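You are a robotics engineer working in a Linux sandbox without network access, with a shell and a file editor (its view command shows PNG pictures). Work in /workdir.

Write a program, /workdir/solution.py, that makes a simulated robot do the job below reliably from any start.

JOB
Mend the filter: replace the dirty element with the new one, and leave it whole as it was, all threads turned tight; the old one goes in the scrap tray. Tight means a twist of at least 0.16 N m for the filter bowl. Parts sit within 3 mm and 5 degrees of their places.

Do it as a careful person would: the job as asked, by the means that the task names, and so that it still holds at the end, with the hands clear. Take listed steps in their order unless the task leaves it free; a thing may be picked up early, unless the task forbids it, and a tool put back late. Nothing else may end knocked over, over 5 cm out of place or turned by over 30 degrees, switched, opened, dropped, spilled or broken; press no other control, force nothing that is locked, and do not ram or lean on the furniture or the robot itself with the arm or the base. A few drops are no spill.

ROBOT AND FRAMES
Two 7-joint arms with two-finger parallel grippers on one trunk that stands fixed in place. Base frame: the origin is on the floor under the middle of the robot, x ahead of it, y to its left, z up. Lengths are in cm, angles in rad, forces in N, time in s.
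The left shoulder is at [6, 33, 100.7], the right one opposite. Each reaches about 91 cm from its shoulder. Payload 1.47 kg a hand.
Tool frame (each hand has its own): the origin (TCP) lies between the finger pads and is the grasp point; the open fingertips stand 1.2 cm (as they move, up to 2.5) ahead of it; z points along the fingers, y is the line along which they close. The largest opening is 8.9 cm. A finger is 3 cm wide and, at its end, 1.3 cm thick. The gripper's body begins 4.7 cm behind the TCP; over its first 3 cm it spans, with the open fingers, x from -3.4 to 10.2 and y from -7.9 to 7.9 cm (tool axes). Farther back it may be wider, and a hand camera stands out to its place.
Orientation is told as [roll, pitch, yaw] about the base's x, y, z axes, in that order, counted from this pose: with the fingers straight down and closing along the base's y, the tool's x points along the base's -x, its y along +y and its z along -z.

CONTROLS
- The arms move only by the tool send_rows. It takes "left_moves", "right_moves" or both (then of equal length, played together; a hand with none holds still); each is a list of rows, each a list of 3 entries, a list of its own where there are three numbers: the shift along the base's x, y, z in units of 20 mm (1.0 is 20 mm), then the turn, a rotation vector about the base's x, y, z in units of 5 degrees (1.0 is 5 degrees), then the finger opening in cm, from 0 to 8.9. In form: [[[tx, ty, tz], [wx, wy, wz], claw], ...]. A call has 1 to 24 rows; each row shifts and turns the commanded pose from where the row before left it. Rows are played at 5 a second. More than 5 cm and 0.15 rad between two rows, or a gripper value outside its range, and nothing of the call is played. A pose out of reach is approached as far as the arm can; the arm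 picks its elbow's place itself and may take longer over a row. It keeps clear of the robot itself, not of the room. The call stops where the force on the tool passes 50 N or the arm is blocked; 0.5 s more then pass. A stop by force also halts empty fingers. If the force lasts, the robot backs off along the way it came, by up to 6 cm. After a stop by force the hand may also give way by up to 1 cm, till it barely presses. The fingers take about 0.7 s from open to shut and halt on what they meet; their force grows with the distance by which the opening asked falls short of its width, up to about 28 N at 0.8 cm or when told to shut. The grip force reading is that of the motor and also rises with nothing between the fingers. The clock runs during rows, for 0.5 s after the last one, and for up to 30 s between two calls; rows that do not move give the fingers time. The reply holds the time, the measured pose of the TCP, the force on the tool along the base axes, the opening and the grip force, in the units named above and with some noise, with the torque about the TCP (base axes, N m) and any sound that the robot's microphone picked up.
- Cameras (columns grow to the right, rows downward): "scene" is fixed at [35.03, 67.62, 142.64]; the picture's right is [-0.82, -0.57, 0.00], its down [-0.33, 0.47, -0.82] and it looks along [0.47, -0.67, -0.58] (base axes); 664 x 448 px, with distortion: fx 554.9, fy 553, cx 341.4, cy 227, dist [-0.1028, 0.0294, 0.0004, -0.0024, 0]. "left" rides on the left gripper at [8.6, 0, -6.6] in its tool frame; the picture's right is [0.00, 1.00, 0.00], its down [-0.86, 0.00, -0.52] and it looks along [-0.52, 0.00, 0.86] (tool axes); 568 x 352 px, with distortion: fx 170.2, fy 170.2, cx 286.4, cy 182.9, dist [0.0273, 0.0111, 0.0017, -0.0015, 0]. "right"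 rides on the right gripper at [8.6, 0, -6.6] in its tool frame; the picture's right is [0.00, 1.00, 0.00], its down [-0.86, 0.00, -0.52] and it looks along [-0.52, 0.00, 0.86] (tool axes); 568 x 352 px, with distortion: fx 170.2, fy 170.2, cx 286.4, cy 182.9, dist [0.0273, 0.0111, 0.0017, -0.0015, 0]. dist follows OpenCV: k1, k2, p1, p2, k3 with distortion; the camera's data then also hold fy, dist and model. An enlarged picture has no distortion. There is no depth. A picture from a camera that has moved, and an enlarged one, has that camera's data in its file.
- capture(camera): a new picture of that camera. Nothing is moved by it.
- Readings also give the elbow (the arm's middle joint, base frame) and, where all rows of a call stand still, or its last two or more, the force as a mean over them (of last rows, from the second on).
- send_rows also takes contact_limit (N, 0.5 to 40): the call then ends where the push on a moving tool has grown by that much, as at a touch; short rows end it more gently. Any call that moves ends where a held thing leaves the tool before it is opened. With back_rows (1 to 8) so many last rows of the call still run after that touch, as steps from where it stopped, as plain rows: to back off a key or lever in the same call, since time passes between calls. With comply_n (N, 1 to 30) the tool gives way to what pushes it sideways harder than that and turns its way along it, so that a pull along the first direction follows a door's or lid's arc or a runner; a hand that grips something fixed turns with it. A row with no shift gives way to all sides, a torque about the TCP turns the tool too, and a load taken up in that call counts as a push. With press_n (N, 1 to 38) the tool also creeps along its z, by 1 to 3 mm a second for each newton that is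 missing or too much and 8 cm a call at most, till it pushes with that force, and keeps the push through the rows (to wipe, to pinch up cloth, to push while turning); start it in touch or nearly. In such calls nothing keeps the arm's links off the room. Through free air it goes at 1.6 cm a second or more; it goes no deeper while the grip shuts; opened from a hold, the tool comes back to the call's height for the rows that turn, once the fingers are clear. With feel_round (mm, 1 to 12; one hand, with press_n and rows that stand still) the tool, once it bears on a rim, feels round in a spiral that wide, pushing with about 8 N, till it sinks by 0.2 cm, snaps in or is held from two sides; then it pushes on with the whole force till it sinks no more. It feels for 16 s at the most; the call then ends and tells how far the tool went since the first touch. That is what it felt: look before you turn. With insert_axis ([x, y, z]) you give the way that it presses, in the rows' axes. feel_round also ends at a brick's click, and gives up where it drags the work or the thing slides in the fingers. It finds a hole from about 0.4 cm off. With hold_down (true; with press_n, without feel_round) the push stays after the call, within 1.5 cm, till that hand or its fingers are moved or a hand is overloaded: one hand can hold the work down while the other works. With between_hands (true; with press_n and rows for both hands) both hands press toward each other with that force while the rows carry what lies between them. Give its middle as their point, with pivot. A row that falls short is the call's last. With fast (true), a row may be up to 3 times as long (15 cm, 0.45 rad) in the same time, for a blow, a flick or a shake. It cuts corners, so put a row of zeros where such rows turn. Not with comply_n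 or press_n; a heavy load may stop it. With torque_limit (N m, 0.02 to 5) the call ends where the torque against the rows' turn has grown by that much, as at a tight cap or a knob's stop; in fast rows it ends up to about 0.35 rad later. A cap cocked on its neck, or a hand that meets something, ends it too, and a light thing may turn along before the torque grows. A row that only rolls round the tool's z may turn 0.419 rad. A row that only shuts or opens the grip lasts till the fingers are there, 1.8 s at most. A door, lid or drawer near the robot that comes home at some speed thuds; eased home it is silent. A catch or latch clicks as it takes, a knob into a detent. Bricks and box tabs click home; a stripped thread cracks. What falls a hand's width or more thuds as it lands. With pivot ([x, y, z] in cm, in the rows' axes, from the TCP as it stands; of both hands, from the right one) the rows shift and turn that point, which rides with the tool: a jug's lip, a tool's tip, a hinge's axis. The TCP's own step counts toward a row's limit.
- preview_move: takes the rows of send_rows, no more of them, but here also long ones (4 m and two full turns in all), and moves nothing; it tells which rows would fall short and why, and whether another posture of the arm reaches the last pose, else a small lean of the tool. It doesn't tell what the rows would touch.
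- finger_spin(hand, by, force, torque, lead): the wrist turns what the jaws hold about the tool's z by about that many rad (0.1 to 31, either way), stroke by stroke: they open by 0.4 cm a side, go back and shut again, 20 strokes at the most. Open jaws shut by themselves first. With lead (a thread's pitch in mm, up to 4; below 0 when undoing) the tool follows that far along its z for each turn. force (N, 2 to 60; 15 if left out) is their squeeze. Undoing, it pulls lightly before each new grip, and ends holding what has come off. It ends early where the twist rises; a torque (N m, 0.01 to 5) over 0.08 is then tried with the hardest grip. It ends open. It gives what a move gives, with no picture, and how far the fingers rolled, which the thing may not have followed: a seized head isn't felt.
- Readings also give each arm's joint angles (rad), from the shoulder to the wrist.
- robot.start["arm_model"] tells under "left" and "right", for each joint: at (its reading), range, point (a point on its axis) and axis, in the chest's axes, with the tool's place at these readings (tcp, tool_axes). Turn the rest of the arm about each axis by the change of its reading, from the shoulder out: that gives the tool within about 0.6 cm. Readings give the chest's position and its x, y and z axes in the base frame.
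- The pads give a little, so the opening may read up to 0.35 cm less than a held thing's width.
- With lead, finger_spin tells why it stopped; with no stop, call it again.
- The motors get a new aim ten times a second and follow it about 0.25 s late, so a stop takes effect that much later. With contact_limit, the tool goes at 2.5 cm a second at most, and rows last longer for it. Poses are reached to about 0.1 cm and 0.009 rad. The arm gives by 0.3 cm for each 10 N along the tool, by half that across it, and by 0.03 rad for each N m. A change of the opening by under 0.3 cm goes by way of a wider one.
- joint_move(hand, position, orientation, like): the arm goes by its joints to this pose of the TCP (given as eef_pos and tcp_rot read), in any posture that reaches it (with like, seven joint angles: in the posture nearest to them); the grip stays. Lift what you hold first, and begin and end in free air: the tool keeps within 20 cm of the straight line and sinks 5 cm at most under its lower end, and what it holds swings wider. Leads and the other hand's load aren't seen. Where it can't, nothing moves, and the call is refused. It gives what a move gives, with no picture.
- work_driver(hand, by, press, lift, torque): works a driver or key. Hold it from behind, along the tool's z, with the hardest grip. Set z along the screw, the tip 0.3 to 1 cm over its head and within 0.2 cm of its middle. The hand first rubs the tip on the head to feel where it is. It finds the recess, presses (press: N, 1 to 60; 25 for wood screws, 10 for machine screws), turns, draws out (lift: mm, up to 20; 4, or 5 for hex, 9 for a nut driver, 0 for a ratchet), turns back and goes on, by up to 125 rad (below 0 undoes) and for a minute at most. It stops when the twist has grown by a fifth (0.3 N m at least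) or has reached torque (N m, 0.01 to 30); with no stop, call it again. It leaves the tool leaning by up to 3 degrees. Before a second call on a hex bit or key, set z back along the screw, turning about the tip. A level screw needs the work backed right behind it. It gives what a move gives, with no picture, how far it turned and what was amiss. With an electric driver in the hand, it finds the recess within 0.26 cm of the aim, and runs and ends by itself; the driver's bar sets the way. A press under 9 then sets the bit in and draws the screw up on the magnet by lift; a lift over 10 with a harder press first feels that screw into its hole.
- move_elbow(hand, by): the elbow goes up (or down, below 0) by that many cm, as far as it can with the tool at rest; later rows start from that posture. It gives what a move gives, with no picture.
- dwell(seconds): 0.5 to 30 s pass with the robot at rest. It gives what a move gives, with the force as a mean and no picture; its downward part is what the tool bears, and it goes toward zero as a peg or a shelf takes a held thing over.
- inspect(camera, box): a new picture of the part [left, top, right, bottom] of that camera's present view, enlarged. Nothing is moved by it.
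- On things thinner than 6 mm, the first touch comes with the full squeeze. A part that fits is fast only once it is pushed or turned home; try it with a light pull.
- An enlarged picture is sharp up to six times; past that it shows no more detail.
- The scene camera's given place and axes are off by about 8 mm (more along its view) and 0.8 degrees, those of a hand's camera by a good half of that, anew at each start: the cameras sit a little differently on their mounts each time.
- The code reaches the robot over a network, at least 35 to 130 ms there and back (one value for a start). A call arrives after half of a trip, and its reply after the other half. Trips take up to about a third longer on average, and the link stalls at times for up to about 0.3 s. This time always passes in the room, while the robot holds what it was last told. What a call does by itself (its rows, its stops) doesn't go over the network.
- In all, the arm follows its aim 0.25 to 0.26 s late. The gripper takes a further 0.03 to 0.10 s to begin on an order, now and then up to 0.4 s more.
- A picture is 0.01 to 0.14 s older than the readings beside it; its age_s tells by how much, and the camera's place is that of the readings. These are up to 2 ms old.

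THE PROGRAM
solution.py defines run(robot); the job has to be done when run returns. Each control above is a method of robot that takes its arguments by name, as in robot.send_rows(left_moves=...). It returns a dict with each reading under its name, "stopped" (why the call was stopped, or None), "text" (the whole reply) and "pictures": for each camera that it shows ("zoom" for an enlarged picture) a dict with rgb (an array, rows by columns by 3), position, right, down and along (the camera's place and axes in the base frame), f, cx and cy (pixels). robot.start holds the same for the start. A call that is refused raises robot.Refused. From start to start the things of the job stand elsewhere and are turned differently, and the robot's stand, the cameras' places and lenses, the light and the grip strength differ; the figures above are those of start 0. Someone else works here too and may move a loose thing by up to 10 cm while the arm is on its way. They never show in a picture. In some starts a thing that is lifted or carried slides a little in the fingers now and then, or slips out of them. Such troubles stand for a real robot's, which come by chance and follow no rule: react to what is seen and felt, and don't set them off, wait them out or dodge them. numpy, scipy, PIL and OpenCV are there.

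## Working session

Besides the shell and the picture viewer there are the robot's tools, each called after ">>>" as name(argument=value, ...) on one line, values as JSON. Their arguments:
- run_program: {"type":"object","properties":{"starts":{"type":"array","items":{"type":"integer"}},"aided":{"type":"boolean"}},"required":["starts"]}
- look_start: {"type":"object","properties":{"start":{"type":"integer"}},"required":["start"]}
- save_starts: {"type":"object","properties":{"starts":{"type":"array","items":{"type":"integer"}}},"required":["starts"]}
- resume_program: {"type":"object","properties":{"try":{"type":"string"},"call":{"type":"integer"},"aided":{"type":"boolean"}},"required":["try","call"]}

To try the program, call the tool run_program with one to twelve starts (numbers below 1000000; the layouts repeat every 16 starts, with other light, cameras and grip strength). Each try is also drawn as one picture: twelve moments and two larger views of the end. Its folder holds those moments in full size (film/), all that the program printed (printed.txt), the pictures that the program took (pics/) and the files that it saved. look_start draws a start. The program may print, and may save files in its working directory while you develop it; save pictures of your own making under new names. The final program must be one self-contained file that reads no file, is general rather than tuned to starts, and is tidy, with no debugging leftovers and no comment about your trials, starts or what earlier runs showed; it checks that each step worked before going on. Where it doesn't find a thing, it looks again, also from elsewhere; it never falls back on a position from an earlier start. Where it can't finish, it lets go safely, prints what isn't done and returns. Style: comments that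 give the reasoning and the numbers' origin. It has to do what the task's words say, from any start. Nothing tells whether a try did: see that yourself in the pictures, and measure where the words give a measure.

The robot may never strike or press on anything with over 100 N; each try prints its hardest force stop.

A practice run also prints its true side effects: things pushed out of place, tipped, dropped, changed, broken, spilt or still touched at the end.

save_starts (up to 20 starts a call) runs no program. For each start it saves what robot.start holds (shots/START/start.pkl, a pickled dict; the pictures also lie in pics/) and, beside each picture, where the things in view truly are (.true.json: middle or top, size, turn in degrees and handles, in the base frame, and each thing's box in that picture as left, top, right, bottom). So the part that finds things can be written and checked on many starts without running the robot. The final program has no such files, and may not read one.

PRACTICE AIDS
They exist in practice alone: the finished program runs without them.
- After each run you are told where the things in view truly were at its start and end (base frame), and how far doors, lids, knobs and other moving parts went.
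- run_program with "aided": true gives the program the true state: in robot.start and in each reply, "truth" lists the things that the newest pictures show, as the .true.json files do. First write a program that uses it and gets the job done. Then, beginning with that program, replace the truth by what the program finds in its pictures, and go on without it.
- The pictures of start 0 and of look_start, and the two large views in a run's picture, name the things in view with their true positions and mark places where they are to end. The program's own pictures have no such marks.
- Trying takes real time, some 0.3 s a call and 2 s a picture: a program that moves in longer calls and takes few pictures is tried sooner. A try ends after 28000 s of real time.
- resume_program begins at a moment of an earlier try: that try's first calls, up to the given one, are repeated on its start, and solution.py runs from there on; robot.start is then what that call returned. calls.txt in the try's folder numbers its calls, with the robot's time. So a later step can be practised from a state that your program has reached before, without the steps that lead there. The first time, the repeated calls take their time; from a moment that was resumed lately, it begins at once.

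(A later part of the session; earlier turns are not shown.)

```bash
cd /workdir && sed -n 1060,1600p solution.py
```

```text
        ways = level(ALL_ROUND[::2])
        gaps = distance(points + ways[:, None] * DRAG / 2, self.obstacles(shape))
        # Toward the most room, but not toward the bench's edge.
        gain = np.minimum(gaps, 4).mean(1) + 0.2 * np.minimum(self.inland(centre + DRAG * ways), 8)
        over = min(shape.radius / (norm(pose.z[:2]) + 1e-3), shape.length / 2 / (abs(pose.z[2]) + 1e-3))
        for way in ways[np.argsort(-gain)[:6]]:
            tip = centre + over * UP - way * DRAG / 4
            tools = [hand.pose(tip, twist, lean) for twist in ALL_ROUND for lean in (0, 0.3, 0.6)]
            # The shut fingertips are 2.5 cm ahead of the TCP.
            tools = [tool.shifted(-2.5 * tool.z) for tool in tools]
            cost = sum(self.costs(hand, [tool.shifted(way * by) for tool in tools], shape, hand.twist(), [0])
                       for by in (0, DRAG))
            if cost.min() < np.inf:
                break
        return cost.min(), tools[np.argmin(cost)], way * DRAG


def opening_for(shape):
    return 2 * shape.radius + 1.8


def between_pads(tool, shape, pose):
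    """How much of the part's length the pads would hold; they are 3 cm wide and about 4 long."""
    x, _, z = tool.inverse().place(pose.origin + np.arange(0.05, shape.length, 0.1)[:, None] * pose.z).T
    return 0.1 * np.sum((np.abs(x) < 1.5) & (z > -1.8) & (z < 2.3))


def set_down(tool, load, point):
    """The tool's pose, turned as little as needed, with which the load rests on the point."""
    shape = load.shape
    axis = (tool @ load.pose).z
    # A part that is held crosswise is laid down; any other is stood up.
    standing = -load.pose.z[2] > math.cos(1.2)
    tool = tool.turned(swing(axis, UP if standing else axis * (1, 1, 0)))
    centre = point + UP * (shape.length / 2 if standing else shape.radius)
    return tool.shifted(centre - middle(shape, tool @ load.pose))


# ---------------------------------------------------------------------------
# The job
# ---------------------------------------------------------------------------

STROKE = 5.0        # of the wrist's 6.1 rad of travel
TIGHT = 0.21        # over the 0.16 N m asked by three times its error, and short of the hard stop at 0.3
TRIES = 16          # standing a fallen part up may take several grips, each with a move


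class Job:
    def __init__(self, robot):
        self.hands = [Hand(robot, "left"), Hand(robot, "right")]
        self.active = None      # the hand that is over the bench; the other is at rest
        self.bench = None
        self.home = None        # the bowl's pose as it was found
        self.lost = None        # a part that has left the fingers and is not found yet
        self.missed = None      # the part's pose at the last grip that came to nothing

    # Getting about

    def travel(self, hand, goal):
        """With the other hand at rest, go up, across and down at the lowest height that is free."""
        if self.active not in (None, hand):
            self.park()
        self.active = hand
        if hand.load:
            # A part that falls far bounces and may roll off the bench. So a load is turned before
            # it is raised, and is kept low, but with a wider gap, as it may slide down in the fingers.
            points = np.concatenate([hand_points(hand.width), part_points(*hand.load)])
            held, least, height = hand.load.shape, 2.5, goal.origin[2]
            turned = hand.pose(hand.aim.origin, hand.twist(goal)).turned(swing(-UP, goal.z))
            if self.bench.clearance(hand.way(hand.aim, turned, 2.0), points, held).min() > 1.5:
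                hand.move(turned)
        else:
            points = hand_points(hand.opening)
            held, least, height = None, 1.5, max(hand.aim.origin[2], goal.origin[2])

        def at(height):
            return [Frame(at_height(end.origin, height), end.axes) for end in (hand.aim, goal)]

        def gap(height):
            poses = [at(height)[0], *hand.way(*at(height), 2.0)]
            return min(least, self.bench.clearance(poses, points, held).min())

        if self.bench and gap(height) < least:
            height = max(height + np.arange(0, 24, 1.5), key=gap)
        if hand.load:
            hand.move(*at(height), goal)
        else:
            for pose in (*at(height), goal):
                hand.move(pose)

    def park(self):
        """Take the working hand to rest, and undo the drift of its elbow."""
        hand = self.active
        self.travel(hand, hand.rest_pose(np.clip(hand.twist(), 1.2, TURN - 1.2)))
        hand.unfold()

    def nearest(self, point):
        return min(self.hands, key=lambda hand: norm(point - hand.shoulder))

    def lookouts(self):
        """Hands and their poses for a look over all that the arms reach, at shoulder height."""
        for twist, ahead, inwards in ((None, 51, (13, 33)), (math.pi, 58, (33, 13, -8))):
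            for hand in self.hands:
                for inward in inwards:
                    point = hand.shoulder + (ahead, -inward * np.sign(hand.shoulder[1]), 5)
                    yield hand, hand.pose(point, twist or hand.plain)

    def over(self, shape):
        """The nearer hand and its poses for a look from two sides at where the part last was."""
        if shape in self.bench.parts:
            point = at_height(middle(shape, self.bench.parts[shape]), self.bench.height + 20)
            hand = self.nearest(point)
            for twist in (hand.plain, math.pi):
                yield hand, hand.pose(point, twist)

    def headroom(self, tool, shape):
        """How far the open hand has to rise from a grip to be 1.5 cm over the part."""
        top = part_points(shape, self.bench.parts[shape])[:, 2].max()
        return top + 1.5 - tool.place(hand_points(opening_for(shape)))[:, 2].min()

    # Finding things

    def spot(self, shape, search=True):
        """Look for the part from where the hand is and note its pose; gives the view or None."""
        wide = self.active.look()
        last = self.bench.parts.get(shape)
        for guess in self.bench.guesses(wide, shape) if search else [last]:
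            pose, free = self.bench.resting(shape, guess)
            if view := self.active.enlarge(wide, shape, pose):
                pose, share = fit([view], shape, align(view, shape, pose, free), free)
                if (share > (FOUND if guess is last else FOUND_ANEW)
                        and has_colour(view, shape, pose) and self.bench.has_room(shape, pose)):
                    pose = (last or pose).moved_to(pose.origin, pose.z)
                    if shape is BOWL and stands(pose):
                        pose = turned_to_fin(view, pose)
                    self.bench.parts[shape] = pose
                    return view
        return None

    def find(self, shape):
        """Look for the part: twice from here, as it may be moving, and then from elsewhere."""
        if self.spot(shape) or self.spot(shape):
            return
        for hand, pose in itertools.chain(self.over(shape), self.lookouts()):
            self.travel(hand, pose)
            if self.spot(shape):
                return
        raise Failed(f"the {shape.name} was not found")

    def find_tray(self):
        """Look for the tray from here, and then from higher up."""
        hand = self.active
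        above = at_height(self.bench.tray.origin, self.bench.height + 22)
        twists = [hand.twist(), hand.plain, math.pi]
        while not (tray := tray_in(hand.look(), [self.bench.height])):
            if not twists:
                raise Failed("the scrap tray was not found")
            self.travel(hand, hand.pose(above, twists.pop(0), 0.2))
        self.bench.tray = tray

    def calibrate(self, hand):
        """Fit the bowl's pose and the camera's place on the hand together.

        The bowl stands fast, so views from all sides tell the two apart; those with a lean
        do so for the height as well. The farther hand has to lean in all its views, so it takes
        the bowl's place as the nearer one has found it.
        """
        views, feet = [], []
        backward = hand.twist() > math.pi
        for twist, lean in ((LEAST_TWIST, 0.5), (1.7, 0.0), (math.pi, 0.5), (4.7, 0.0)):
            tool = hand.pose(middle(BOWL, self.bench.parts[BOWL]), TURN - twist if backward else twist, lean)
            # At 10 cm from its middle, the fingertips pass some 4 cm over the bowl.
            self.travel(hand, tool.shifted(-10 * tool.z))
            if view := self.spot(BOWL):
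                views.append(view)
                feet.append(self.bench.parts[BOWL].origin)
        if len(views) < 3:
            raise Failed(f"the {hand.side} camera does not show the bowl from enough sides")
        # A first estimate: each view has the bowl off by the camera's shift, which turns with the hand.
        slopes = np.concatenate([np.hstack([np.eye(3), -view.told.axes]) for view in views])
        foot = np.linalg.lstsq(slopes, np.concatenate(feet), rcond=None)[0][:3]
        pose = self.home or upright(foot, self.bench.parts[BOWL].yaw)
        shifts = [(pose.origin - seen) @ view.told.axes for view, seen in zip(views, feet)]
        hand.mount = hand.mount.shifted(np.mean(shifts, 0))
        # The nearer hand's finding is good to about 0.1 cm, as are the arms' poses.
        pose, share = fit(views, BOWL, pose, play([0.1 if self.home else 1.0] * 3), calibrate=True)
        if share < FOUND:
            raise Failed(f"the {hand.side} camera's views of the bowl do not agree")
        self.home = self.bench.parts[BOWL] = self.home or pose

    def survey(self):
        """Find the tray, the filter and the new element, and calibrate the cameras."""
        for hand in self.hands:
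            hand.unfold()
        views, tray = [], None
        for hand, pose in self.lookouts():
            self.travel(hand, pose)
            views.append(hand.look())
            # The tray's size tells the bench's height to about 2 cm; a second view of the bench
            # fills in what the first has hidden.
            if len(views) > 1 and (tray := tray_in(views[-1], hand.shoulder[2] - np.arange(10, 45, 0.5))):
                break
        if not tray:
            raise Failed("the scrap tray was not found")
        self.bench = Bench(tray)
        self.find(BOWL)
        for hand in sorted(self.hands, key=lambda hand: norm(self.bench.parts[BOWL].origin - hand.shoulder)):
            self.calibrate(hand)
        self.bench.map(views)
        self.bench.parts[OLD] = upright(self.bench.seat(OLD))
        self.travel(*next(self.lookouts()))
        self.find(NEW)

    # Picking up and setting down

    def pick_up(self, shape, goal):
        """Grip the part in a way that serves for the goal, or else for a spot on the way there.

        Where there is none, take up a part that is in the way, or drag this one toward the open.
        """
        bench = self.bench
        centre = middle(shape, bench.parts[shape])
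        # A free spot is at least 9 cm from any other part.
        near = [part for part in bench.loose(shape) if apart(middle(part, bench.parts[part]), centre) < 8.5]
        if not (self.take(shape, goal)
                or any(self.take(part, bench.free_spot(part)) for part in (shape, *near))
                or self.drag(shape)):
            raise Failed(f"the {shape.name} is where the fingers cannot get at it")

    def cheapest(self, planner, *arguments):
        """The hand for which the planner finds the better way, and that way; None if neither has one."""
        options = [(hand, *planner(hand, *arguments)) for hand in self.hands]
        hand, cost, *way = min(options, key=lambda option: option[1] + 0.3 * (option[0] is not self.active))
        return (hand, *way) if cost < np.inf else None

    def drag(self, shape):
        """Press lightly on the part with the shut fingertips and draw it along; False if there is no way."""
        plan = self.cheapest(self.bench.best_drag, shape)
        if not plan or self.bench.on_filter(self.bench.parts[shape]):
            return False
        hand, tool, shift = plan
        hand.set_fingers(0.0)
        self.travel(hand, tool.shifted(UP * 2.5))
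        if hand.probe(-4.0, limit=3):
            hand.send(hand.way(hand.aim, hand.aim.shifted(shift), 0.4), press_n=4, insert_axis=[0, 0, -1])
        hand.probe(10.0, limit=12, step=1.0)
        hand.set_fingers(opening_for(shape))
        self.find(shape)
        self.find_tray()
        return True

    def take(self, shape, goal):
        """Try for a grip on the part that serves for the goal; False if there is none to try."""
        plan = self.cheapest(self.bench.best_grasp, shape, goal)
        if plan:
            self.grip(shape, *plan)
        return bool(plan)

    def grip(self, shape, hand, tool, pose):
        """Grip the part with the tool's pose planned for it, unless it is no longer there."""
        on_part = pose.inverse() @ tool
        rise = self.headroom(tool, shape)
        hand.set_fingers(opening_for(shape))
        self.travel(hand, tool.shifted(UP * rise))
        self.bench.parts[shape] = pose
        self.find(shape)
        seen = self.bench.parts[shape]
        if not same_place(shape, seen, pose, 1.0):
            return
        tool = pose.moved_to(seen.origin, seen.z) @ on_part
        self.travel(hand, tool.shifted(UP * rise))
        # Someone may move it even now, so feel the way down and look again before shutting. Seen
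        # from its end it may not show; if it has stayed put since such a try, the grip has to tell.
        stayed = self.missed and same_place(shape, self.missed, seen, 0.5)
        there = (not hand.probe(-rise, limit=5) and (self.spot(shape, search=False) or stayed)
                 and same_place(shape, self.bench.parts[shape], seen, 0.5))
        if not (there and hand.grip(shape)):
            self.missed = seen
            hand.set_fingers(opening_for(shape))
            hand.probe(tool.origin[2] + rise - hand.aim.origin[2], limit=10)
            return
        hand.take_on(shape, self.bench.parts[shape])
        # Nothing is forced: the part has to come away with a light pull.
        if hand.probe(2.0, limit=12):
            self.let_go(hand)
            raise Failed(f"the {shape.name} does not come away")

    def hover(self, hand, goal):
        """Bring the load over the goal; gives the tool's pose for setting it down, or None."""
        tool = self.bench.best_put(hand, hand.load, goal)[1]
        if tool:
            self.travel(hand, tool.shifted(UP * goal.hover))
        return tool

    def put(self, hand, goal):
        """Set the load down by touch and let go; False if it does not get home and is still held."""
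        shape = hand.load.shape
        tool = self.hover(hand, goal)
        if tool and self.bench.in_tray(goal.point):
            # The tray is loose, and may have been moved.
            self.find_tray()
            goal = self.bench.in_scrap()
            tool = self.hover(hand, goal)
        if not tool:
            return False
        hand.check_load()
        tool = set_down(tool, hand.load, goal.point)
        # Pause 1.2 cm over the seat's edge, to allow for a part that slides on the way.
        pause = goal.entry + 1.2
        hand.move(tool.shifted(UP * goal.hover))
        touched = hand.probe(pause - goal.hover)
        if not touched:
            if goal.entry:
                hand.creep_to(tool.shifted(UP * pause))
            # Seen from its end, a part may sit up to 4 cm higher in the grip than it seems.
            touched = hand.probe(-pause - 4.5, step=0.25)

        def short():
            return hand.tool.origin[2] - set_down(hand.tool, hand.load, goal.point).origin[2]

        # After an early touch, look again. A part that does not show in the grip has slid far,
        # and is best left where it touches the bench.
        slid = touched and short() > goal.slack and not hand.check_load()
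        if touched and goal.slack < short() < goal.entry + 0.8:
            # It bears on the edge of its seat.
            hand.send([hand.aim] * 4, press_n=8, feel_round=5, insert_axis=[0, 0, -1])
        if (touched and short() < goal.slack) or (slid and not goal.entry):
            self.let_go(hand)
            self.find(shape)
            if self.bench.in_tray(goal.point):
                self.find_tray()
            return True
        hand.probe(tool.origin[2] + goal.hover - hand.aim.origin[2], limit=12)
        self.bench.note_taken(goal.point)
        return False

    def let_go(self, hand):
        shape = hand.load.shape
        self.bench.parts[shape] = hand.tool @ hand.load.pose
        hand.set_fingers(opening_for(shape))
        hand.move(hand.aim.shifted(UP * self.headroom(hand.aim, shape)))

    def carry(self, shape, where, arrived):
        """Bring the part to the goal that where() gives, until it is seen to have arrived."""
        for _ in range(TRIES):
            if self.active.cramped:
                self.park()
            if load := self.active.load:
                # Where this grip does not serve, or it is another part, set that on the bench.
                if not (load.shape is shape and self.put(self.active, where())):
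                    self.put(self.active, self.bench.free_spot(load.shape))
            elif arrived(self.bench.parts[shape]):
                return
            else:
                self.pick_up(shape, where())
        raise Failed(f"the {shape.name} could not be put in its place")

    def recover(self):
        """After an upset, rise clear, straighten the arm out, and look for a part that was lost."""
        hand = self.active
        if hand.load and not hand.holds():
            self.lost = hand.load.shape
            self.bench.parts[self.lost], hand.load = hand.tool @ hand.load.pose, None
        elif hand.load and self.may_be_fast(hand):
            self.let_go(hand)
        if not hand.load:
            hand.set_fingers(max(hand.opening, hand.width + 1))
        hand.rise_clear()
        if hand.cramped or not self.lost:
            self.park()
        if self.lost:
            hand.set_fingers(OPEN)
            self.find(self.lost)
            # It may have struck the other things on the bench.
            self.find_tray()
            for shape in self.bench.loose(self.lost):
                self.travel(*next(self.over(shape)))
                self.find(shape)
            self.lost = None

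    def may_be_fast(self, hand):
        """Whether the load is down on the filter, from where it must not be pulled."""
        pose = hand.tool @ hand.load.pose
        return self.bench.on_filter(pose) and pose.origin[2] < self.bench.seat(hand.load.shape)[2] + 1.0

    def persist(self, step):
        """Do the step, going on after each upset from the state that it left."""
        for attempt in range(TRIES):
            try:
                if attempt:
                    self.recover()
                return step()
            except Upset as upset:
                print(upset)
        raise Failed("it was upset again and again")

    # The thread

    def grip_bowl(self, hand, twist):
        """Take a fresh grip on the bowl where it stands on the filter, squarely on its axis."""
        pose = hand.tool @ hand.load.pose if hand.load else self.bench.parts[BOWL]
        self.bench.parts[BOWL] = pose = pose.moved_to(at_height(self.home.origin, pose.origin[2]), UP)
        tool = hand.pose(pose.origin + UP * BOWL.holds[0], twist)
        if hand.load:
            hand.set_fingers(2 * BOWL.radius + 1.2)
            hand.roll(twist - hand.twist(), step=0.38)
        else:
            rise = self.headroom(tool, BOWL)
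            self.travel(hand, tool.shifted(UP * rise))
            hand.set_fingers(opening_for(BOWL))
            if hand.probe(-rise, limit=5):
                raise Upset("the fingers do not get round the bowl")
        hand.creep_to(tool)
        if not hand.grip(BOWL):
            hand.set_fingers(opening_for(BOWL))
            raise Upset("the fingers do not hold the bowl")
        hand.take_on(BOWL, pose)

    def wind(self, hand, angle, **options):
        """Turn the bowl (above 0 undoes it), stroke by stroke; True if the twist stopped that."""
        way = np.sign(angle)
        while abs(angle) > 1e-3:
            travel = STROKE / 2 + way * (math.pi - hand.twist())
            if not hand.load or travel < min(abs(angle), 0.5):
                self.grip_bowl(hand, math.pi - way * STROKE / 2)
                travel = STROKE
            stroke = way * min(abs(angle), travel)
            if hand.roll(stroke, stroke / TURN * PITCH, **options):
                return True
            angle -= stroke
        return False

    def unscrew(self):
        """Undo the bowl until a light pull lifts it; ends with the bowl in the hand."""
        hand = self.nearest(self.home.origin)
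        angle = THREAD_TURNS * TURN + 0.8
        for _ in range(4):
            if self.wind(hand, angle, torque_limit=1.5):
                raise Failed("the bowl does not turn")
            height = hand.aim.origin[2]
            if not hand.probe(1.5, limit=10, step=0.3):
                return
            hand.move(Frame(at_height(hand.aim.origin, height), hand.aim.axes))
            angle = TURN
        raise Failed("the bowl does not come off its thread")

    def screw_on(self):
        """Screw the bowl down from the start of its thread; True if it ends tight and home."""
        hand = self.nearest(self.home.origin)
        # The seal is squeezed over the last 0.55 rad, by 0.5 N m a rad; then comes a hard stop.
        # So wind briskly only till short of that, and go on in small steps.
        self.wind(hand, 0.7 - THREAD_TURNS * TURN, torque_limit=0.25)
        felt, twist, left = [0.0] * 3 + [hand.torque[2]], 0.0, 1.5 * TURN
        while twist < TIGHT and left > 0:
            step = 0.04 if max(felt[-2:]) > 0.12 else 0.1
            self.wind(hand, -step)
            # The twist fades at rest, so it is read as each step ends. One reading is off by
            # 0.03 N m; the mean of the last four by half that, and it lags by 0.03.
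            felt.append(hand.torque[2])
            twist, left = np.mean(felt[-4:]), left - step
        self.let_go(hand)
        self.find(BOWL)
        print(f"the bowl's last steps took {twist:.2f} N m")
        return twist >= TIGHT and self.is_home(BOWL, self.bench.parts[BOWL])

    # The steps

    def is_home(self, shape, pose):
        return norm(pose.origin - self.bench.seat(shape)) < 0.3 and pose.z[2] > math.cos(math.radians(5))

    def take_bowl_off(self):
        if not self.active.load and self.bench.on_filter(self.bench.parts[BOWL]):
            self.unscrew()
        self.carry(BOWL, lambda: self.bench.free_spot(BOWL),
                   lambda pose: stands(pose) and self.bench.gap_round(BOWL, pose) > 2.0)

    def scrap_old_element(self):
        def in_tray(pose):
            return self.bench.in_tray(middle(OLD, pose))

        if not self.active.load and in_tray(self.bench.parts[OLD]):
            # It has fallen in, and may lie anyhow: set it down properly, if the fingers can get at it.
            for _ in range(3):
                if self.take(OLD, self.bench.in_scrap()) or not self.drag(OLD):
                    break
        self.carry(OLD, self.bench.in_scrap, in_tray)

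    def fit_new_element(self):
        entry = SPIGOT_TOP - BOSS_TOP
        goal = Goal(self.bench.seat(NEW), entry + 2.5, slack=entry / 2, lean=0.65, entry=entry)
        self.carry(NEW, lambda: goal, lambda pose: self.is_home(NEW, pose))

    def put_bowl_on(self):
        if not self.bench.on_filter(self.bench.parts[BOWL]):
            # A bowl that has slipped may hang askew on the element, or may have knocked it off.
            self.take_bowl_off()
            self.find(NEW)
            self.fit_new_element()
        start = self.bench.seat(BOWL) + UP * THREAD_TURNS * PITCH
        entry = self.bench.seat(NEW)[2] - start[2]
        # The thread takes wherever it is begun, and the bowl is tight 0.1 rad short of whole
        # turns from there; so it is put on pointing nearly as it was found.
        goal = Goal(start, entry + NEW.length + 2.5, lean=0.65, entry=entry, yaw=self.home.yaw - 0.1)
        for attempt in range(3):
            if attempt:
                self.unscrew()
            self.carry(BOWL, lambda: goal, self.bench.on_filter)
            if self.screw_on():
                return
        raise Failed("the bowl does not go tight on its thread")

    def withdraw(self):
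        """Set down what is still held, and take the hands away."""
        hand = self.active
        if hand is None:
            return
        if hand.load and not self.may_be_fast(hand):
            self.put(hand, self.bench.free_spot(hand.load.shape))
        if hand.load:
            hand.probe(self.bench.height - hand.aim.origin[2])
            self.let_go(hand)
        self.park()


def run(robot):
    job = Job(robot)
    steps = [("find the parts", job.survey),
             ("take the bowl off", job.take_bowl_off),
             ("put the dirty element in the scrap tray", job.scrap_old_element),
             ("fit the new element", job.fit_new_element),
             ("screw the bowl on tight", job.put_bowl_on)]
    try:
        while steps:
            job.persist(steps[0][1])
            print("done:", steps.pop(0)[0])
    except (Failed, Upset, robot.Refused) as reason:
        print(f"stopped, as {reason}. Not done: {'; '.join(name for name, _ in steps)}")
    try:
        job.withdraw()
    except (Failed, Upset, robot.Refused) as reason:
        print(f"the hands are not clear, as {reason}")
```

```bash
cd /workdir && cp solution.py solution_042.py && md5sum solution.py
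```

```text
d1c6aebf61c2cf2457a99ba40061ce6a  solution.py
```

>>> run_program(starts=[62,63,64,65,66,67,68,69,70,71,72,73])

```text
start 62: the program ran to its end; ended at 369 s after 236 calls; force stops 0; side effects: none; picture: runs/042_start62/film.png
truly, at the start (base frame, cm): element middle [65.1, 22.5, 76.5], turned -65.0 degrees; filter bowl middle [68.5, 4.0, 83.0], turned -90.0 degrees; dirty element middle [68.5, 4.0, 82.0], turned -90.0 degrees; filter scrap top [63.1, -25.6, 74.4], turned -88.0 degrees
truly, at the end (base frame, cm): element middle [68.6, 4.0, 82.0], turned -79.0 degrees; filter bowl middle [68.5, 4.0, 83.0], turned -90.0 degrees; dirty element middle [62.8, -25.5, 76.9], turned -105.0 degrees; filter scrap top [63.1, -25.6, 74.4], turned -88.0 degrees; scrap tray middle [63.1, -25.6, 75.7], turned -88.0 degrees
done: find the parts
done: take the bowl off
done: put the dirty element in the scrap tray
done: fit the new element
the bowl's last steps took 0.21 N m
done: screw the bowl on tight

start 63: the program ran to its end; ended at 377 s after 245 calls; force stops 0; side effects: none; picture: runs/042_start63/film.png
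truly, at the start (base frame, cm): element middle [69.7, 20.8, 76.5], turned -23.0 degrees; filter bowl middle [68.5, -1.0, 83.0], turned -90.0 degrees; dirty element middle [68.5, -1.0, 82.0], turned -90.0 degrees; filter scrap top [60.6, -24.3, 74.4], turned -120.0 degrees; plastic cup middle [35.0, 73.0, 90.8], turned -81.0 degrees; cup stack middle [35.0, 73.0, 87.7], turned -81.0 degrees; plastic cup middle [35.0, 86.0, 90.8], turned -63.0 degrees; duct tape middle [55.0, 80.0, 82.4], turned 0.0 degrees; plastic cup middle [22.0, 73.0, 90.8], turned -90.0 degrees; cup stack middle [35.0, 86.0, 87.7], turned -63.0 degrees; scrap tray middle [60.6, -24.3, 75.7], turned -120.0 degrees
truly, at the end (base frame, cm): element middle [68.5, -1.1, 82.0], turned -45.0 degrees; filter bowl middle [68.5, -1.0, 83.0], turned -90.0 degrees; dirty element middle [60.6, -24.2, 76.9], turned -126.0 degrees; filter scrap top [60.7, -24.3, 74.4], turned -120.0 degrees; scrap tray middle [60.7, -24.3, 75.7], turned -120.0 degrees; plastic cup middle [35.0, 73.0, 90.8], turned -81.0 degrees
done: find the parts
done: take the bowl off
done: put the dirty element in the scrap tray
done: fit the new element
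the bowl's last steps took 0.26 N m
done: screw the bowl on tight

start 64: the program ran to its end; ended at 348 s after 229 calls; force stops 0; side effects: none; picture: runs/042_start64/film.png
truly, at the start (base frame, cm): element middle [72.9, 20.5, 76.5], turned 51.0 degrees; filter bowl middle [68.5, 4.0, 83.0], turned -90.0 degrees; dirty element middle [68.5, 4.0, 82.0], turned -90.0 degrees; filter scrap top [62.3, -18.3, 74.4], turned -122.0 degrees; scrap tray middle [62.3, -18.3, 75.7], turned -122.0 degrees
truly, at the end (base frame, cm): element middle [68.5, 4.0, 82.0], turned 80.0 degrees; filter bowl middle [68.5, 4.0, 83.0], turned -88.0 degrees; dirty element middle [62.2, -18.3, 76.9], turned -105.0 degrees; filter scrap top [62.3, -18.3, 74.4], turned -122.0 degrees; scrap tray middle [62.3, -18.3, 75.7], turned -122.0 degrees
done: find the parts
done: take the bowl off
done: put the dirty element in the scrap tray
done: fit the new element
the bowl's last steps took 0.22 N m
done: screw the bowl on tight

start 65: the program ran to its end; ended at 352 s after 236 calls; force stops 0; side effects: none; picture: runs/042_start65/film.png
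truly, at the start (base frame, cm): element middle [69.8, 25.3, 76.5], turned -150.0 degrees; filter bowl middle [68.5, 14.0, 83.0], turned -90.0 degrees; dirty element middle [68.5, 14.0, 82.0], turned -90.0 degrees; filter scrap top [61.0, -12.1, 74.4], turned -73.0 degrees; plastic cup middle [35.0, 88.0, 90.8], turned -81.0 degrees; scrap tray middle [61.0, -12.1, 75.7], turned -73.0 degrees; plastic cup middle [22.0, 88.0, 90.8], turned -90.0 degrees; cup stack middle [35.0, 88.0, 87.7], turned -81.0 degrees; cup stack middle [22.0, 88.0, 87.7], turned -90.0 degrees; plastic cup middle [35.0, 101.0, 90.8], turned -63.0 degrees; plastic cup middle [22.0, 101.0, 90.8], turned -72.0 degrees
truly, at the end (base frame, cm): element middle [68.5, 14.0, 82.0], turned -150.0 degrees; filter bowl middle [68.5, 14.0, 83.0], turned -89.0 degrees; dirty element middle [61.3, -11.9, 76.9], turned -136.0 degrees; filter scrap top [61.0, -12.1, 74.4], turned -73.0 degrees; scrap tray middle [61.0, -12.1, 75.7], turned -73.0 degrees
done: find the parts
done: take the bowl off
done: put the dirty element in the scrap tray
done: fit the new element
the bowl's last steps took 0.22 N m
done: screw the bowl on tight

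start 66: the program ran to its end; ended at 368 s after 244 calls; force stops 0; side effects: none; picture: runs/042_start66/film.png
truly, at the start (base frame, cm): element middle [55.7, 18.1, 76.5], turned 82.0 degrees; filter bowl middle [68.5, 4.0, 83.0], turned -90.0 degrees; dirty element middle [68.5, 4.0, 82.0], turned -90.0 degrees; filter scrap top [60.8, -19.1, 74.4], turned -61.0 degrees; scrap tray middle [60.8, -19.1, 75.7], turned -61.0 degrees
truly, at the end (base frame, cm): element middle [68.5, 4.0, 82.0], turned 76.0 degrees; filter bowl middle [68.5, 4.0, 83.0], turned -93.0 degrees; dirty element middle [60.9, -19.0, 76.9], turned 146.0 degrees; filter scrap top [60.8, -19.1, 74.4], turned -61.0 degrees; scrap tray middle [60.8, -19.1, 75.7], turned -61.0 degrees
done: find the parts
done: take the bowl off
done: put the dirty element in the scrap tray
done: fit the new element
the bowl's last steps took 0.23 N m
done: screw the bowl on tight

start 67: the program ran to its end; ended at 374 s after 235 calls; force stops 0; side effects: none; picture: runs/042_start67/film.png
truly, at the start (base frame, cm): element middle [74.7, 17.4, 76.5], turned -155.0 degrees; filter bowl middle [68.5, 9.0, 83.0], turned -90.0 degrees; dirty element middle [68.5, 9.0, 82.0], turned -90.0 degrees; filter scrap top [67.0, -20.7, 74.4], turned -95.0 degrees; plastic cup middle [35.0, 83.0, 90.8], turned -81.0 degrees; plastic cup middle [22.0, 83.0, 90.8], turned -90.0 degrees; cup stack middle [35.0, 83.0, 87.7], turned -81.0 degrees; cup stack middle [22.0, 83.0, 87.7], turned -90.0 degrees; scrap tray middle [67.0, -20.7, 75.7], turned -95.0 degrees; plastic cup middle [35.0, 96.0, 90.8], turned -63.0 degrees; plastic cup middle [22.0,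 96.0, 90.8], turned -72.0 degrees; cup stack middle [35.0, 96.0, 87.7], turned -63.0 degrees; cup stack middle [22.0, 96.0, 87.7], turned -72.0 degrees
truly, at the end (base frame, cm): element middle [68.5, 9.0, 82.0], turned -169.0 degrees; filter bowl middle [68.5, 9.0, 83.0], turned -86.0 degrees; dirty element middle [67.1, -20.6, 76.9], turned -135.0 degrees; filter scrap top [67.0, -20.7, 74.4], turned -95.0 degrees; scrap tray middle [67.0, -20.7, 75.7], turned -95.0 degrees
done: find the parts
done: take the bowl off
done: put the dirty element in the scrap tray
done: fit the new element
the bowl's last steps took 0.22 N m
done: screw the bowl on tight

start 68: the program ran to its end; ended at 345 s after 231 calls; force stops 0; side effects: none; picture: runs/042_start68/film.png
truly, at the start (base frame, cm): element middle [70.4, 29.2, 76.5], turned -156.0 degrees; filter bowl middle [68.5, 14.0, 83.0], turned -90.0 degrees; dirty element middle [68.5, 14.0, 82.0], turned -90.0 degrees; filter scrap top [63.1, -8.5, 74.4], turned -81.0 degrees; plastic cup middle [35.0, 88.0, 90.8], turned -81.0 degrees; plastic cup middle [22.0, 88.0, 90.8], turned -90.0 degrees; cup stack middle [35.0, 88.0, 87.7], turned -81.0 degrees; cup stack middle [22.0, 88.0, 87.7], turned -90.0 degrees; scrap tray middle [63.1, -8.5, 75.7], turned -81.0 degrees; plastic cup middle [35.0, 101.0, 90.8], turned -63.0 degrees; cup stack middle [35.0, 101.0, 87.7], turned -63.0 degrees; cup stack middle [22.0, 101.0, 87.7], turned -72.0 degrees
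truly, at the end (base frame, cm): element middle [68.5, 13.9, 82.0], turned -126.0 degrees; filter bowl middle [68.5, 14.0, 83.0], turned -89.0 degrees; dirty element middle [63.3, -8.3, 76.9], turned -150.0 degrees; filter scrap top [63.1, -8.5, 74.4], turned -81.0 degrees; scrap tray middle [63.1, -8.5, 75.7], turned -81.0 degrees
done: find the parts
done: take the bowl off
done: put the dirty element in the scrap tray
done: fit the new element
the bowl's last steps took 0.24 N m
done: screw the bowl on tight

start 69: the program ran to its end; ended at 358 s after 235 calls; force stops 0; side effects: none; picture: runs/042_start69/film.png
truly, at the start (base frame, cm): element middle [73.5, 13.4, 76.5], turned -32.0 degrees; filter bowl middle [68.5, 4.0, 83.0], turned -90.0 degrees; dirty element middle [68.5, 4.0, 82.0], turned -90.0 degrees; filter scrap top [61.1, -13.6, 74.4], turned -110.0 degrees; scrap tray middle [61.1, -13.6, 75.7], turned -110.0 degrees
truly, at the end (base frame, cm): element middle [68.4, 4.0, 82.0], turned -46.0 degrees; filter bowl middle [68.5, 4.0, 83.0], turned -85.0 degrees; dirty element middle [60.9, -13.5, 76.9], turned -15.0 degrees; filter scrap top [61.1, -13.6, 74.4], turned -110.0 degrees; scrap tray middle [61.1, -13.6, 75.7], turned -110.0 degrees
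done: find the parts
done: take the bowl off
done: put the dirty element in the scrap tray
done: fit the new element
the bowl's last steps took 0.22 N m
done: screw the bowl on tight

start 70: the program ran to its end; ended at 331 s after 228 calls; force stops 0; side effects: none; picture: runs/042_start70/film.png
truly, at the start (base frame, cm): element middle [70.6, 14.0, 76.5], turned 18.0 degrees; filter bowl middle [68.5, 4.0, 83.0], turned -90.0 degrees; dirty element middle [68.5, 4.0, 82.0], turned -90.0 degrees; filter scrap top [61.9, -14.6, 74.4], turned -113.0 degrees; scrap tray middle [61.9, -14.6, 75.7], turned -113.0 degrees
truly, at the end (base frame, cm): element middle [68.5, 4.0, 82.0], turned 3.0 degrees; filter bowl middle [68.5, 4.0, 83.0], turned -91.0 degrees; dirty element middle [62.0, -14.7, 76.9], turned -166.0 degrees; filter scrap top [61.9, -14.6, 74.4], turned -113.0 degrees; scrap tray middle [61.9, -14.6, 75.7], turned -113.0 degrees
done: find the parts
done: take the bowl off
done: put the dirty element in the scrap tray
done: fit the new element
the bowl's last steps took 0.23 N m
done: screw the bowl on tight

start 71: the program ran to its end; ended at 412 s after 249 calls; force stops 0; side effects: none; picture: runs/042_start71/film.png
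truly, at the start (base frame, cm): element middle [65.1, 32.1, 76.5], turned 103.0 degrees; filter bowl middle [68.5, 4.0, 83.0], turned -90.0 degrees; dirty element middle [68.5, 4.0, 82.0], turned -90.0 degrees; filter scrap top [72.0, -24.4, 74.4], turned -64.0 degrees; scrap tray middle [72.0, -24.4, 75.7], turned -64.0 degrees
truly, at the end (base frame, cm): element middle [68.5, 4.0, 82.0], turned 75.0 degrees; filter bowl middle [68.5, 4.0, 83.0], turned -96.0 degrees; dirty element middle [72.2, -24.5, 76.9], turned -120.0 degrees; filter scrap top [72.0, -24.4, 74.4], turned -64.0 degrees; scrap tray middle [72.0, -24.4, 75.7], turned -64.0 degrees
done: find the parts
done: take the bowl off
done: put the dirty element in the scrap tray
done: fit the new element
the bowl's last steps took 0.21 N m
done: screw the bowl on tight

start 72: the program ran to its end; ended at 446 s after 295 calls; force stops 0; side effects: none; picture: runs/042_start72/film.png
truly, at the start (base frame, cm): element middle [59.4, 19.7, 76.5], turned -43.0 degrees; filter bowl middle [68.5, 9.0, 83.0], turned -90.0 degrees; dirty element middle [68.5, 9.0, 82.0], turned -90.0 degrees; filter scrap top [67.2, -14.3, 74.4], turned -60.0 degrees
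truly, at the end (base frame, cm): element middle [68.6, 9.0, 82.0], turned -58.0 degrees; filter bowl middle [68.5, 9.0, 83.0], turned -84.0 degrees; dirty element middle [67.6, -14.1, 76.9], turned -115.0 degrees; filter scrap top [67.3, -14.3, 74.4], turned -60.0 degrees; scrap tray middle [67.3, -14.3, 75.7], turned -60.0 degrees
done: find the parts
the bowl has left the fingers
done: take the bowl off
done: put the dirty element in the scrap tray
done: fit the new element
the bowl's last steps took 0.21 N m
done: screw the bowl on tight

start 73: the program ran to its end; ended at 330 s after 229 calls; force stops 0; side effects: none; picture: runs/042_start73/film.png
truly, at the start (base frame, cm): element middle [77.0, 27.3, 76.5], turned -43.0 degrees; filter bowl middle [68.5, 4.0, 83.0], turned -90.0 degrees; dirty element middle [68.5, 4.0, 82.0], turned -90.0 degrees; filter scrap top [61.8, -16.1, 74.4], turned -93.0 degrees; scrap tray middle [61.8, -16.1, 75.7], turned -93.0 degrees
truly, at the end (base frame, cm): element middle [68.5, 4.0, 82.0], turned -103.0 degrees; filter bowl middle [68.5, 4.0, 83.0], turned -89.0 degrees; dirty element middle [61.9, -16.1, 76.9], turned -150.0 degrees; filter scrap top [61.8, -16.1, 74.4], turned -93.0 degrees; scrap tray middle [61.8, -16.1, 75.7], turned -93.0 degrees
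done: find the parts
done: take the bowl off
done: put the dirty element in the scrap tray
done: fit the new element
the bowl's last steps took 0.23 N m
done: screw the bowl on tight
```

View /workdir/runs/042_start72/film.png

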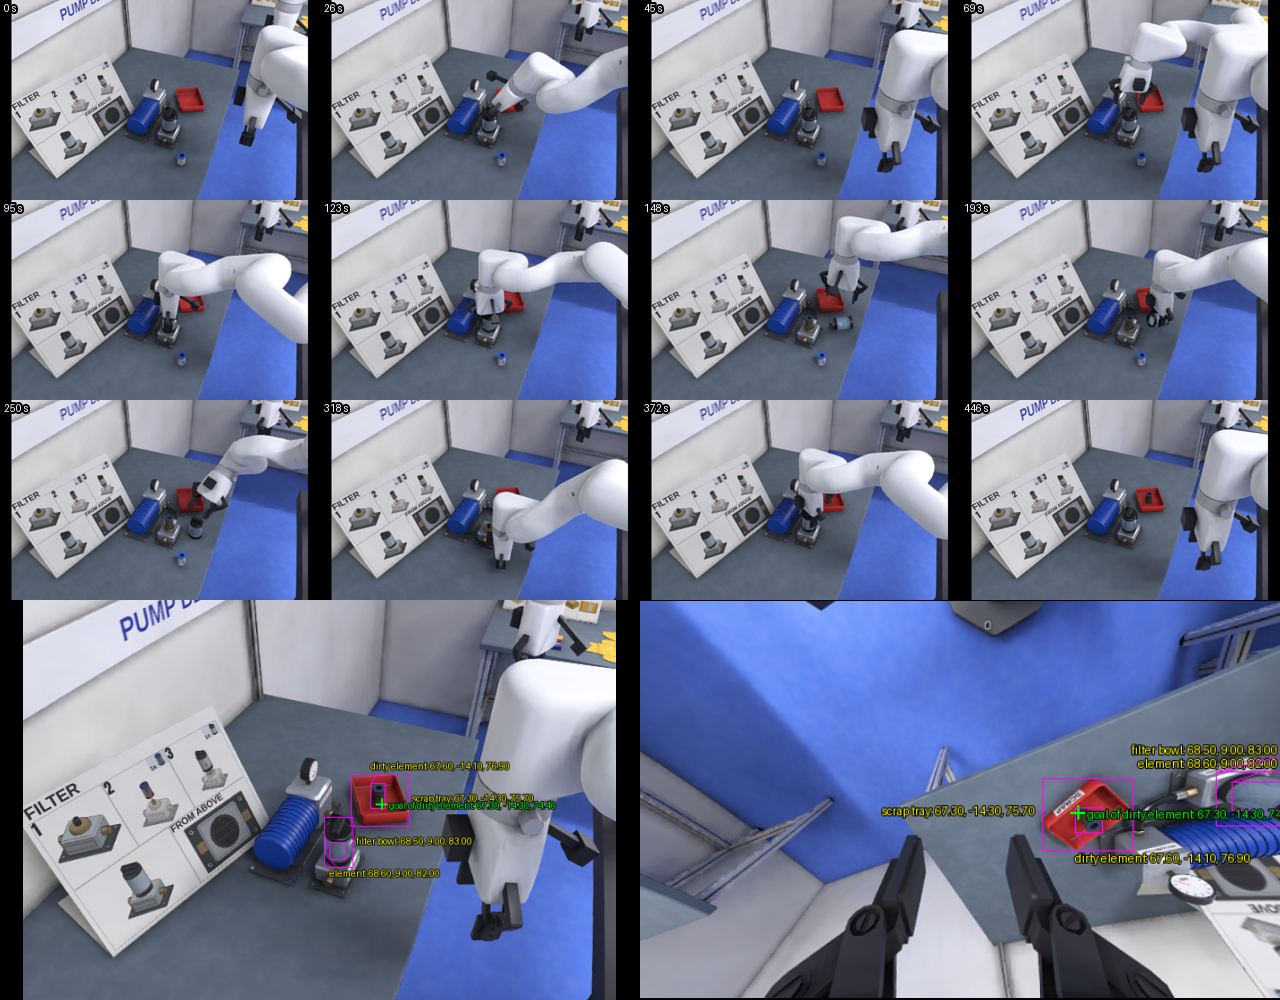

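View /workdir/runs/042_start71/film.png

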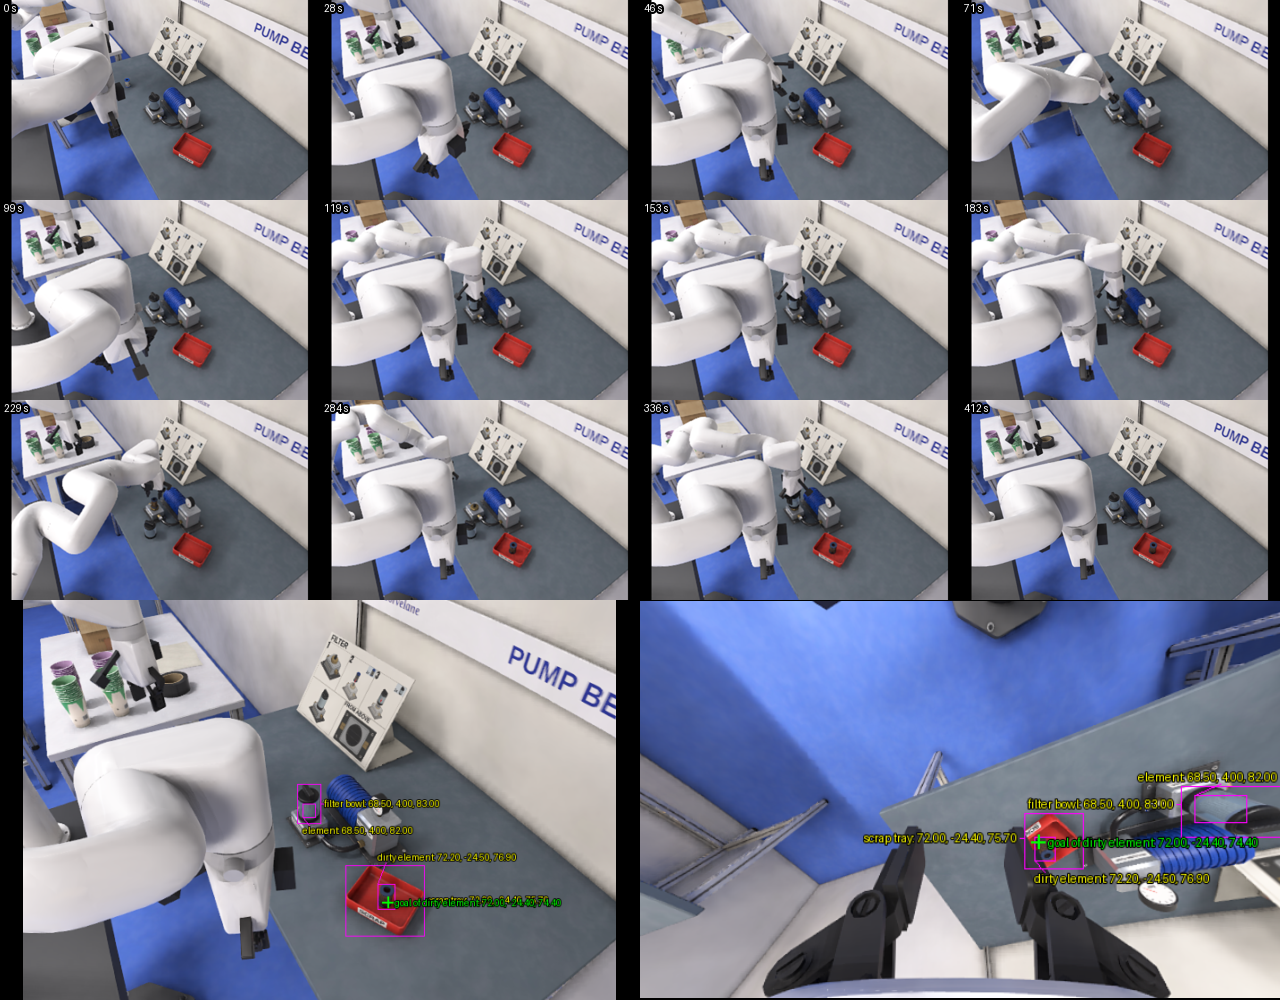

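```bash
cd /workdir && cat tail.py && ls runs/042_start71 && tail -60 runs/042_start71/calls.txt | cut -c1-220
```

```text
# ======== development wrapper (not part of the final program) ========
import sys, pickle, time, traceback
_run = run
_TN = {'bowl': 'filter bowl', 'new element': 'element', 'dirty element': 'dirty element'}
FAULT = globals().get('FAULT')
class _Spy:
    def __init__(s, robot, log):
        s.r, s.log, s.start, s.Refused, s.T, s.clock, s.job, s.n = robot, log, robot.start, robot.Refused, {}, 0, None, 0
        s.upd(robot.start)
    def upd(s, r):
        for t in r.get('truth', []): s.T[t['name']] = t
        s.clock = r.get('clock', s.clock)
    def __getattr__(s, name):
        def call(**k):
            if FAULT: k = FAULT(s, name, k) or k
            r = getattr(s.r, name)(**k); s.upd(r); s.n += 1
            if name in ('send_rows', 'joint_move'):
                side = k.get('hand') or ('left' if 'left_moves' in k else 'right')
                extra = [x for x in r['text'].split('\n') if not x.startswith(('clock', 'left_', 'right_', 'chest', 'left joints allow', 'right joints allow', 'stops so far', 'stopped in'))]
                who = [f.name for f in traceback.extract_stack()[:-1] if f.name not in ('send', '<module>', 'run', 'call')][-3:]
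                print(s.n, s.clock, side[0], '/'.join(who), len(k.get(side + '_moves', [])), r[side + '_eef_pos'], r[side + '_tcp_rot'], 'F', r[side + '_contact_force'], 'Tz', r[side + '_torque'][2], 'w', r[side + '_grip_width'], 'q', [r[side + '_joint angles'][i] for i in (0, 4, 5, 6, 3)], ('STOP ' + r['stopped'][:110]) if r['stopped'] else '', ('>> ' + ' | '.join(extra)[:300]) if extra else '', file=s.log)
            return r
        return call
def run(robot):
    global fit, print
    log = open('log.txt', 'w'); spy = _Spy(robot, log); D = []
    _fit = fit; _print = print
    def print(*a, **k):
        _print(*a, **k)
        if 'file' not in k: _print('PRINT', *a, file=log)
    def fit(views, shape, pose, free, calibrate=False):
        out, share = _fit(views, shape, pose, free, calibrate)
        t = spy.T.get(_TN[shape.name]); who = traceback.extract_stack()[-2].name
        err = np.round(middle(shape, out) - t['centre'], 2).tolist() if t else None
        print('   FIT', len(D), who, shape.name, views[0].hand.side, 'share %.2f' % share, np.round(middle(shape, out), 2).tolist(), 'tilt %.1f' % math.degrees(math.acos(min(1, out.z[2]))), 'err', err, t and (t['tilt'], t['yaw']), ('mount', np.round(views[0].hand.mount.origin, 2).tolist()) if calibrate else '', file=log)
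        v = views[-1]
        if who == 'check_load' and t: print('      INHAND true', np.round((np.array(t['centre']) - v.tool.origin) @ v.tool.axes, 2).tolist(), 'was', np.round((middle(shape, v.tool @ v.hand.load.pose) - v.tool.origin) @ v.tool.axes, 2).tolist(), 'tool tilt %.1f' % math.degrees(math.acos(min(1, -v.tool.z[2]))), file=log)
        D.append(dict(who=who, shape=shape.name, side=v.hand.side, pic=v.picture, tool=tuple(v.tool), w=v.opening, mount=tuple(v.hand.mount), guess=tuple(pose), free=free, pose=tuple(out), share=share, truth=t, clock=spy.clock))
        return out, share
    _look = Hand.look
    def look(self):
        v = _look(self)
        D.append(dict(who='look', side=self.side, pic=v.picture, tool=tuple(v.tool), w=v.opening, mount=tuple(self.mount), all=dict(spy.T), clock=spy.clock))
        return v
    Hand.look = look
    _init = Job.__init__
    def init(self, r): _init(self, r); spy.job = self
    Job.__init__ = init
    try:
        _run(spy)
    except Exception:
        traceback.print_exc(file=sys.stdout); traceback.print_exc(file=log)
    pickle.dump(D, open('data.pkl', 'wb')); log.close()
calls.txt
film
film.png
pics
printed.txt
solution.py
190 314.2 s capture
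191 314.4 s inspect
192 315.4 s send_rows
193 316.3 s send_rows
194 319.9 s send_rows
195 321.1 s dwell
196 321.2 s capture
197 321.3 s inspect
198 323.1 s send_rows
199 324.6 s send_rows
200 326.7 s send_rows
201 330.5 s send_rows
202 331.6 s dwell
203 331.8 s capture
204 331.9 s inspect
205 332.9 s send_rows
206 336.2 s send_rows
207 337.5 s send_rows
208 339.6 s send_rows
209 341.2 s send_rows
210 342.3 s send_rows
211 343.4 s dwell
212 343.7 s capture
213 343.9 s inspect
214 349.7 s send_rows
215 350.6 s send_rows
216 351.8 s send_rows
217 355.4 s send_rows
218 357.1 s send_rows
219 361.3 s send_rows
220 362.8 s send_rows
221 366.4 s send_rows
222 367.8 s send_rows
223 372.0 s send_rows
224 373.5 s send_rows
225 376.9 s send_rows
226 378.6 s send_rows
227 382.9 s send_rows
228 384.3 s send_rows
229 387.9 s send_rows
230 388.7 s send_rows
231 390.4 s send_rows
232 393.4 s send_rows
233 394.4 s send_rows
234 395.2 s send_rows
235 396.1 s send_rows
236 396.9 s send_rows
237 397.8 s send_rows
238 398.7 s send_rows
239 399.5 s send_rows
240 400.4 s send_rows
241 401.2 s send_rows
242 402.6 s send_rows
243 403.7 s send_rows
244 404.8 s dwell
245 404.9 s capture
246 405.1 s inspect
247 406.9 s send_rows
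248 409.6 s send_rows
249 412.1 s joint_move
```

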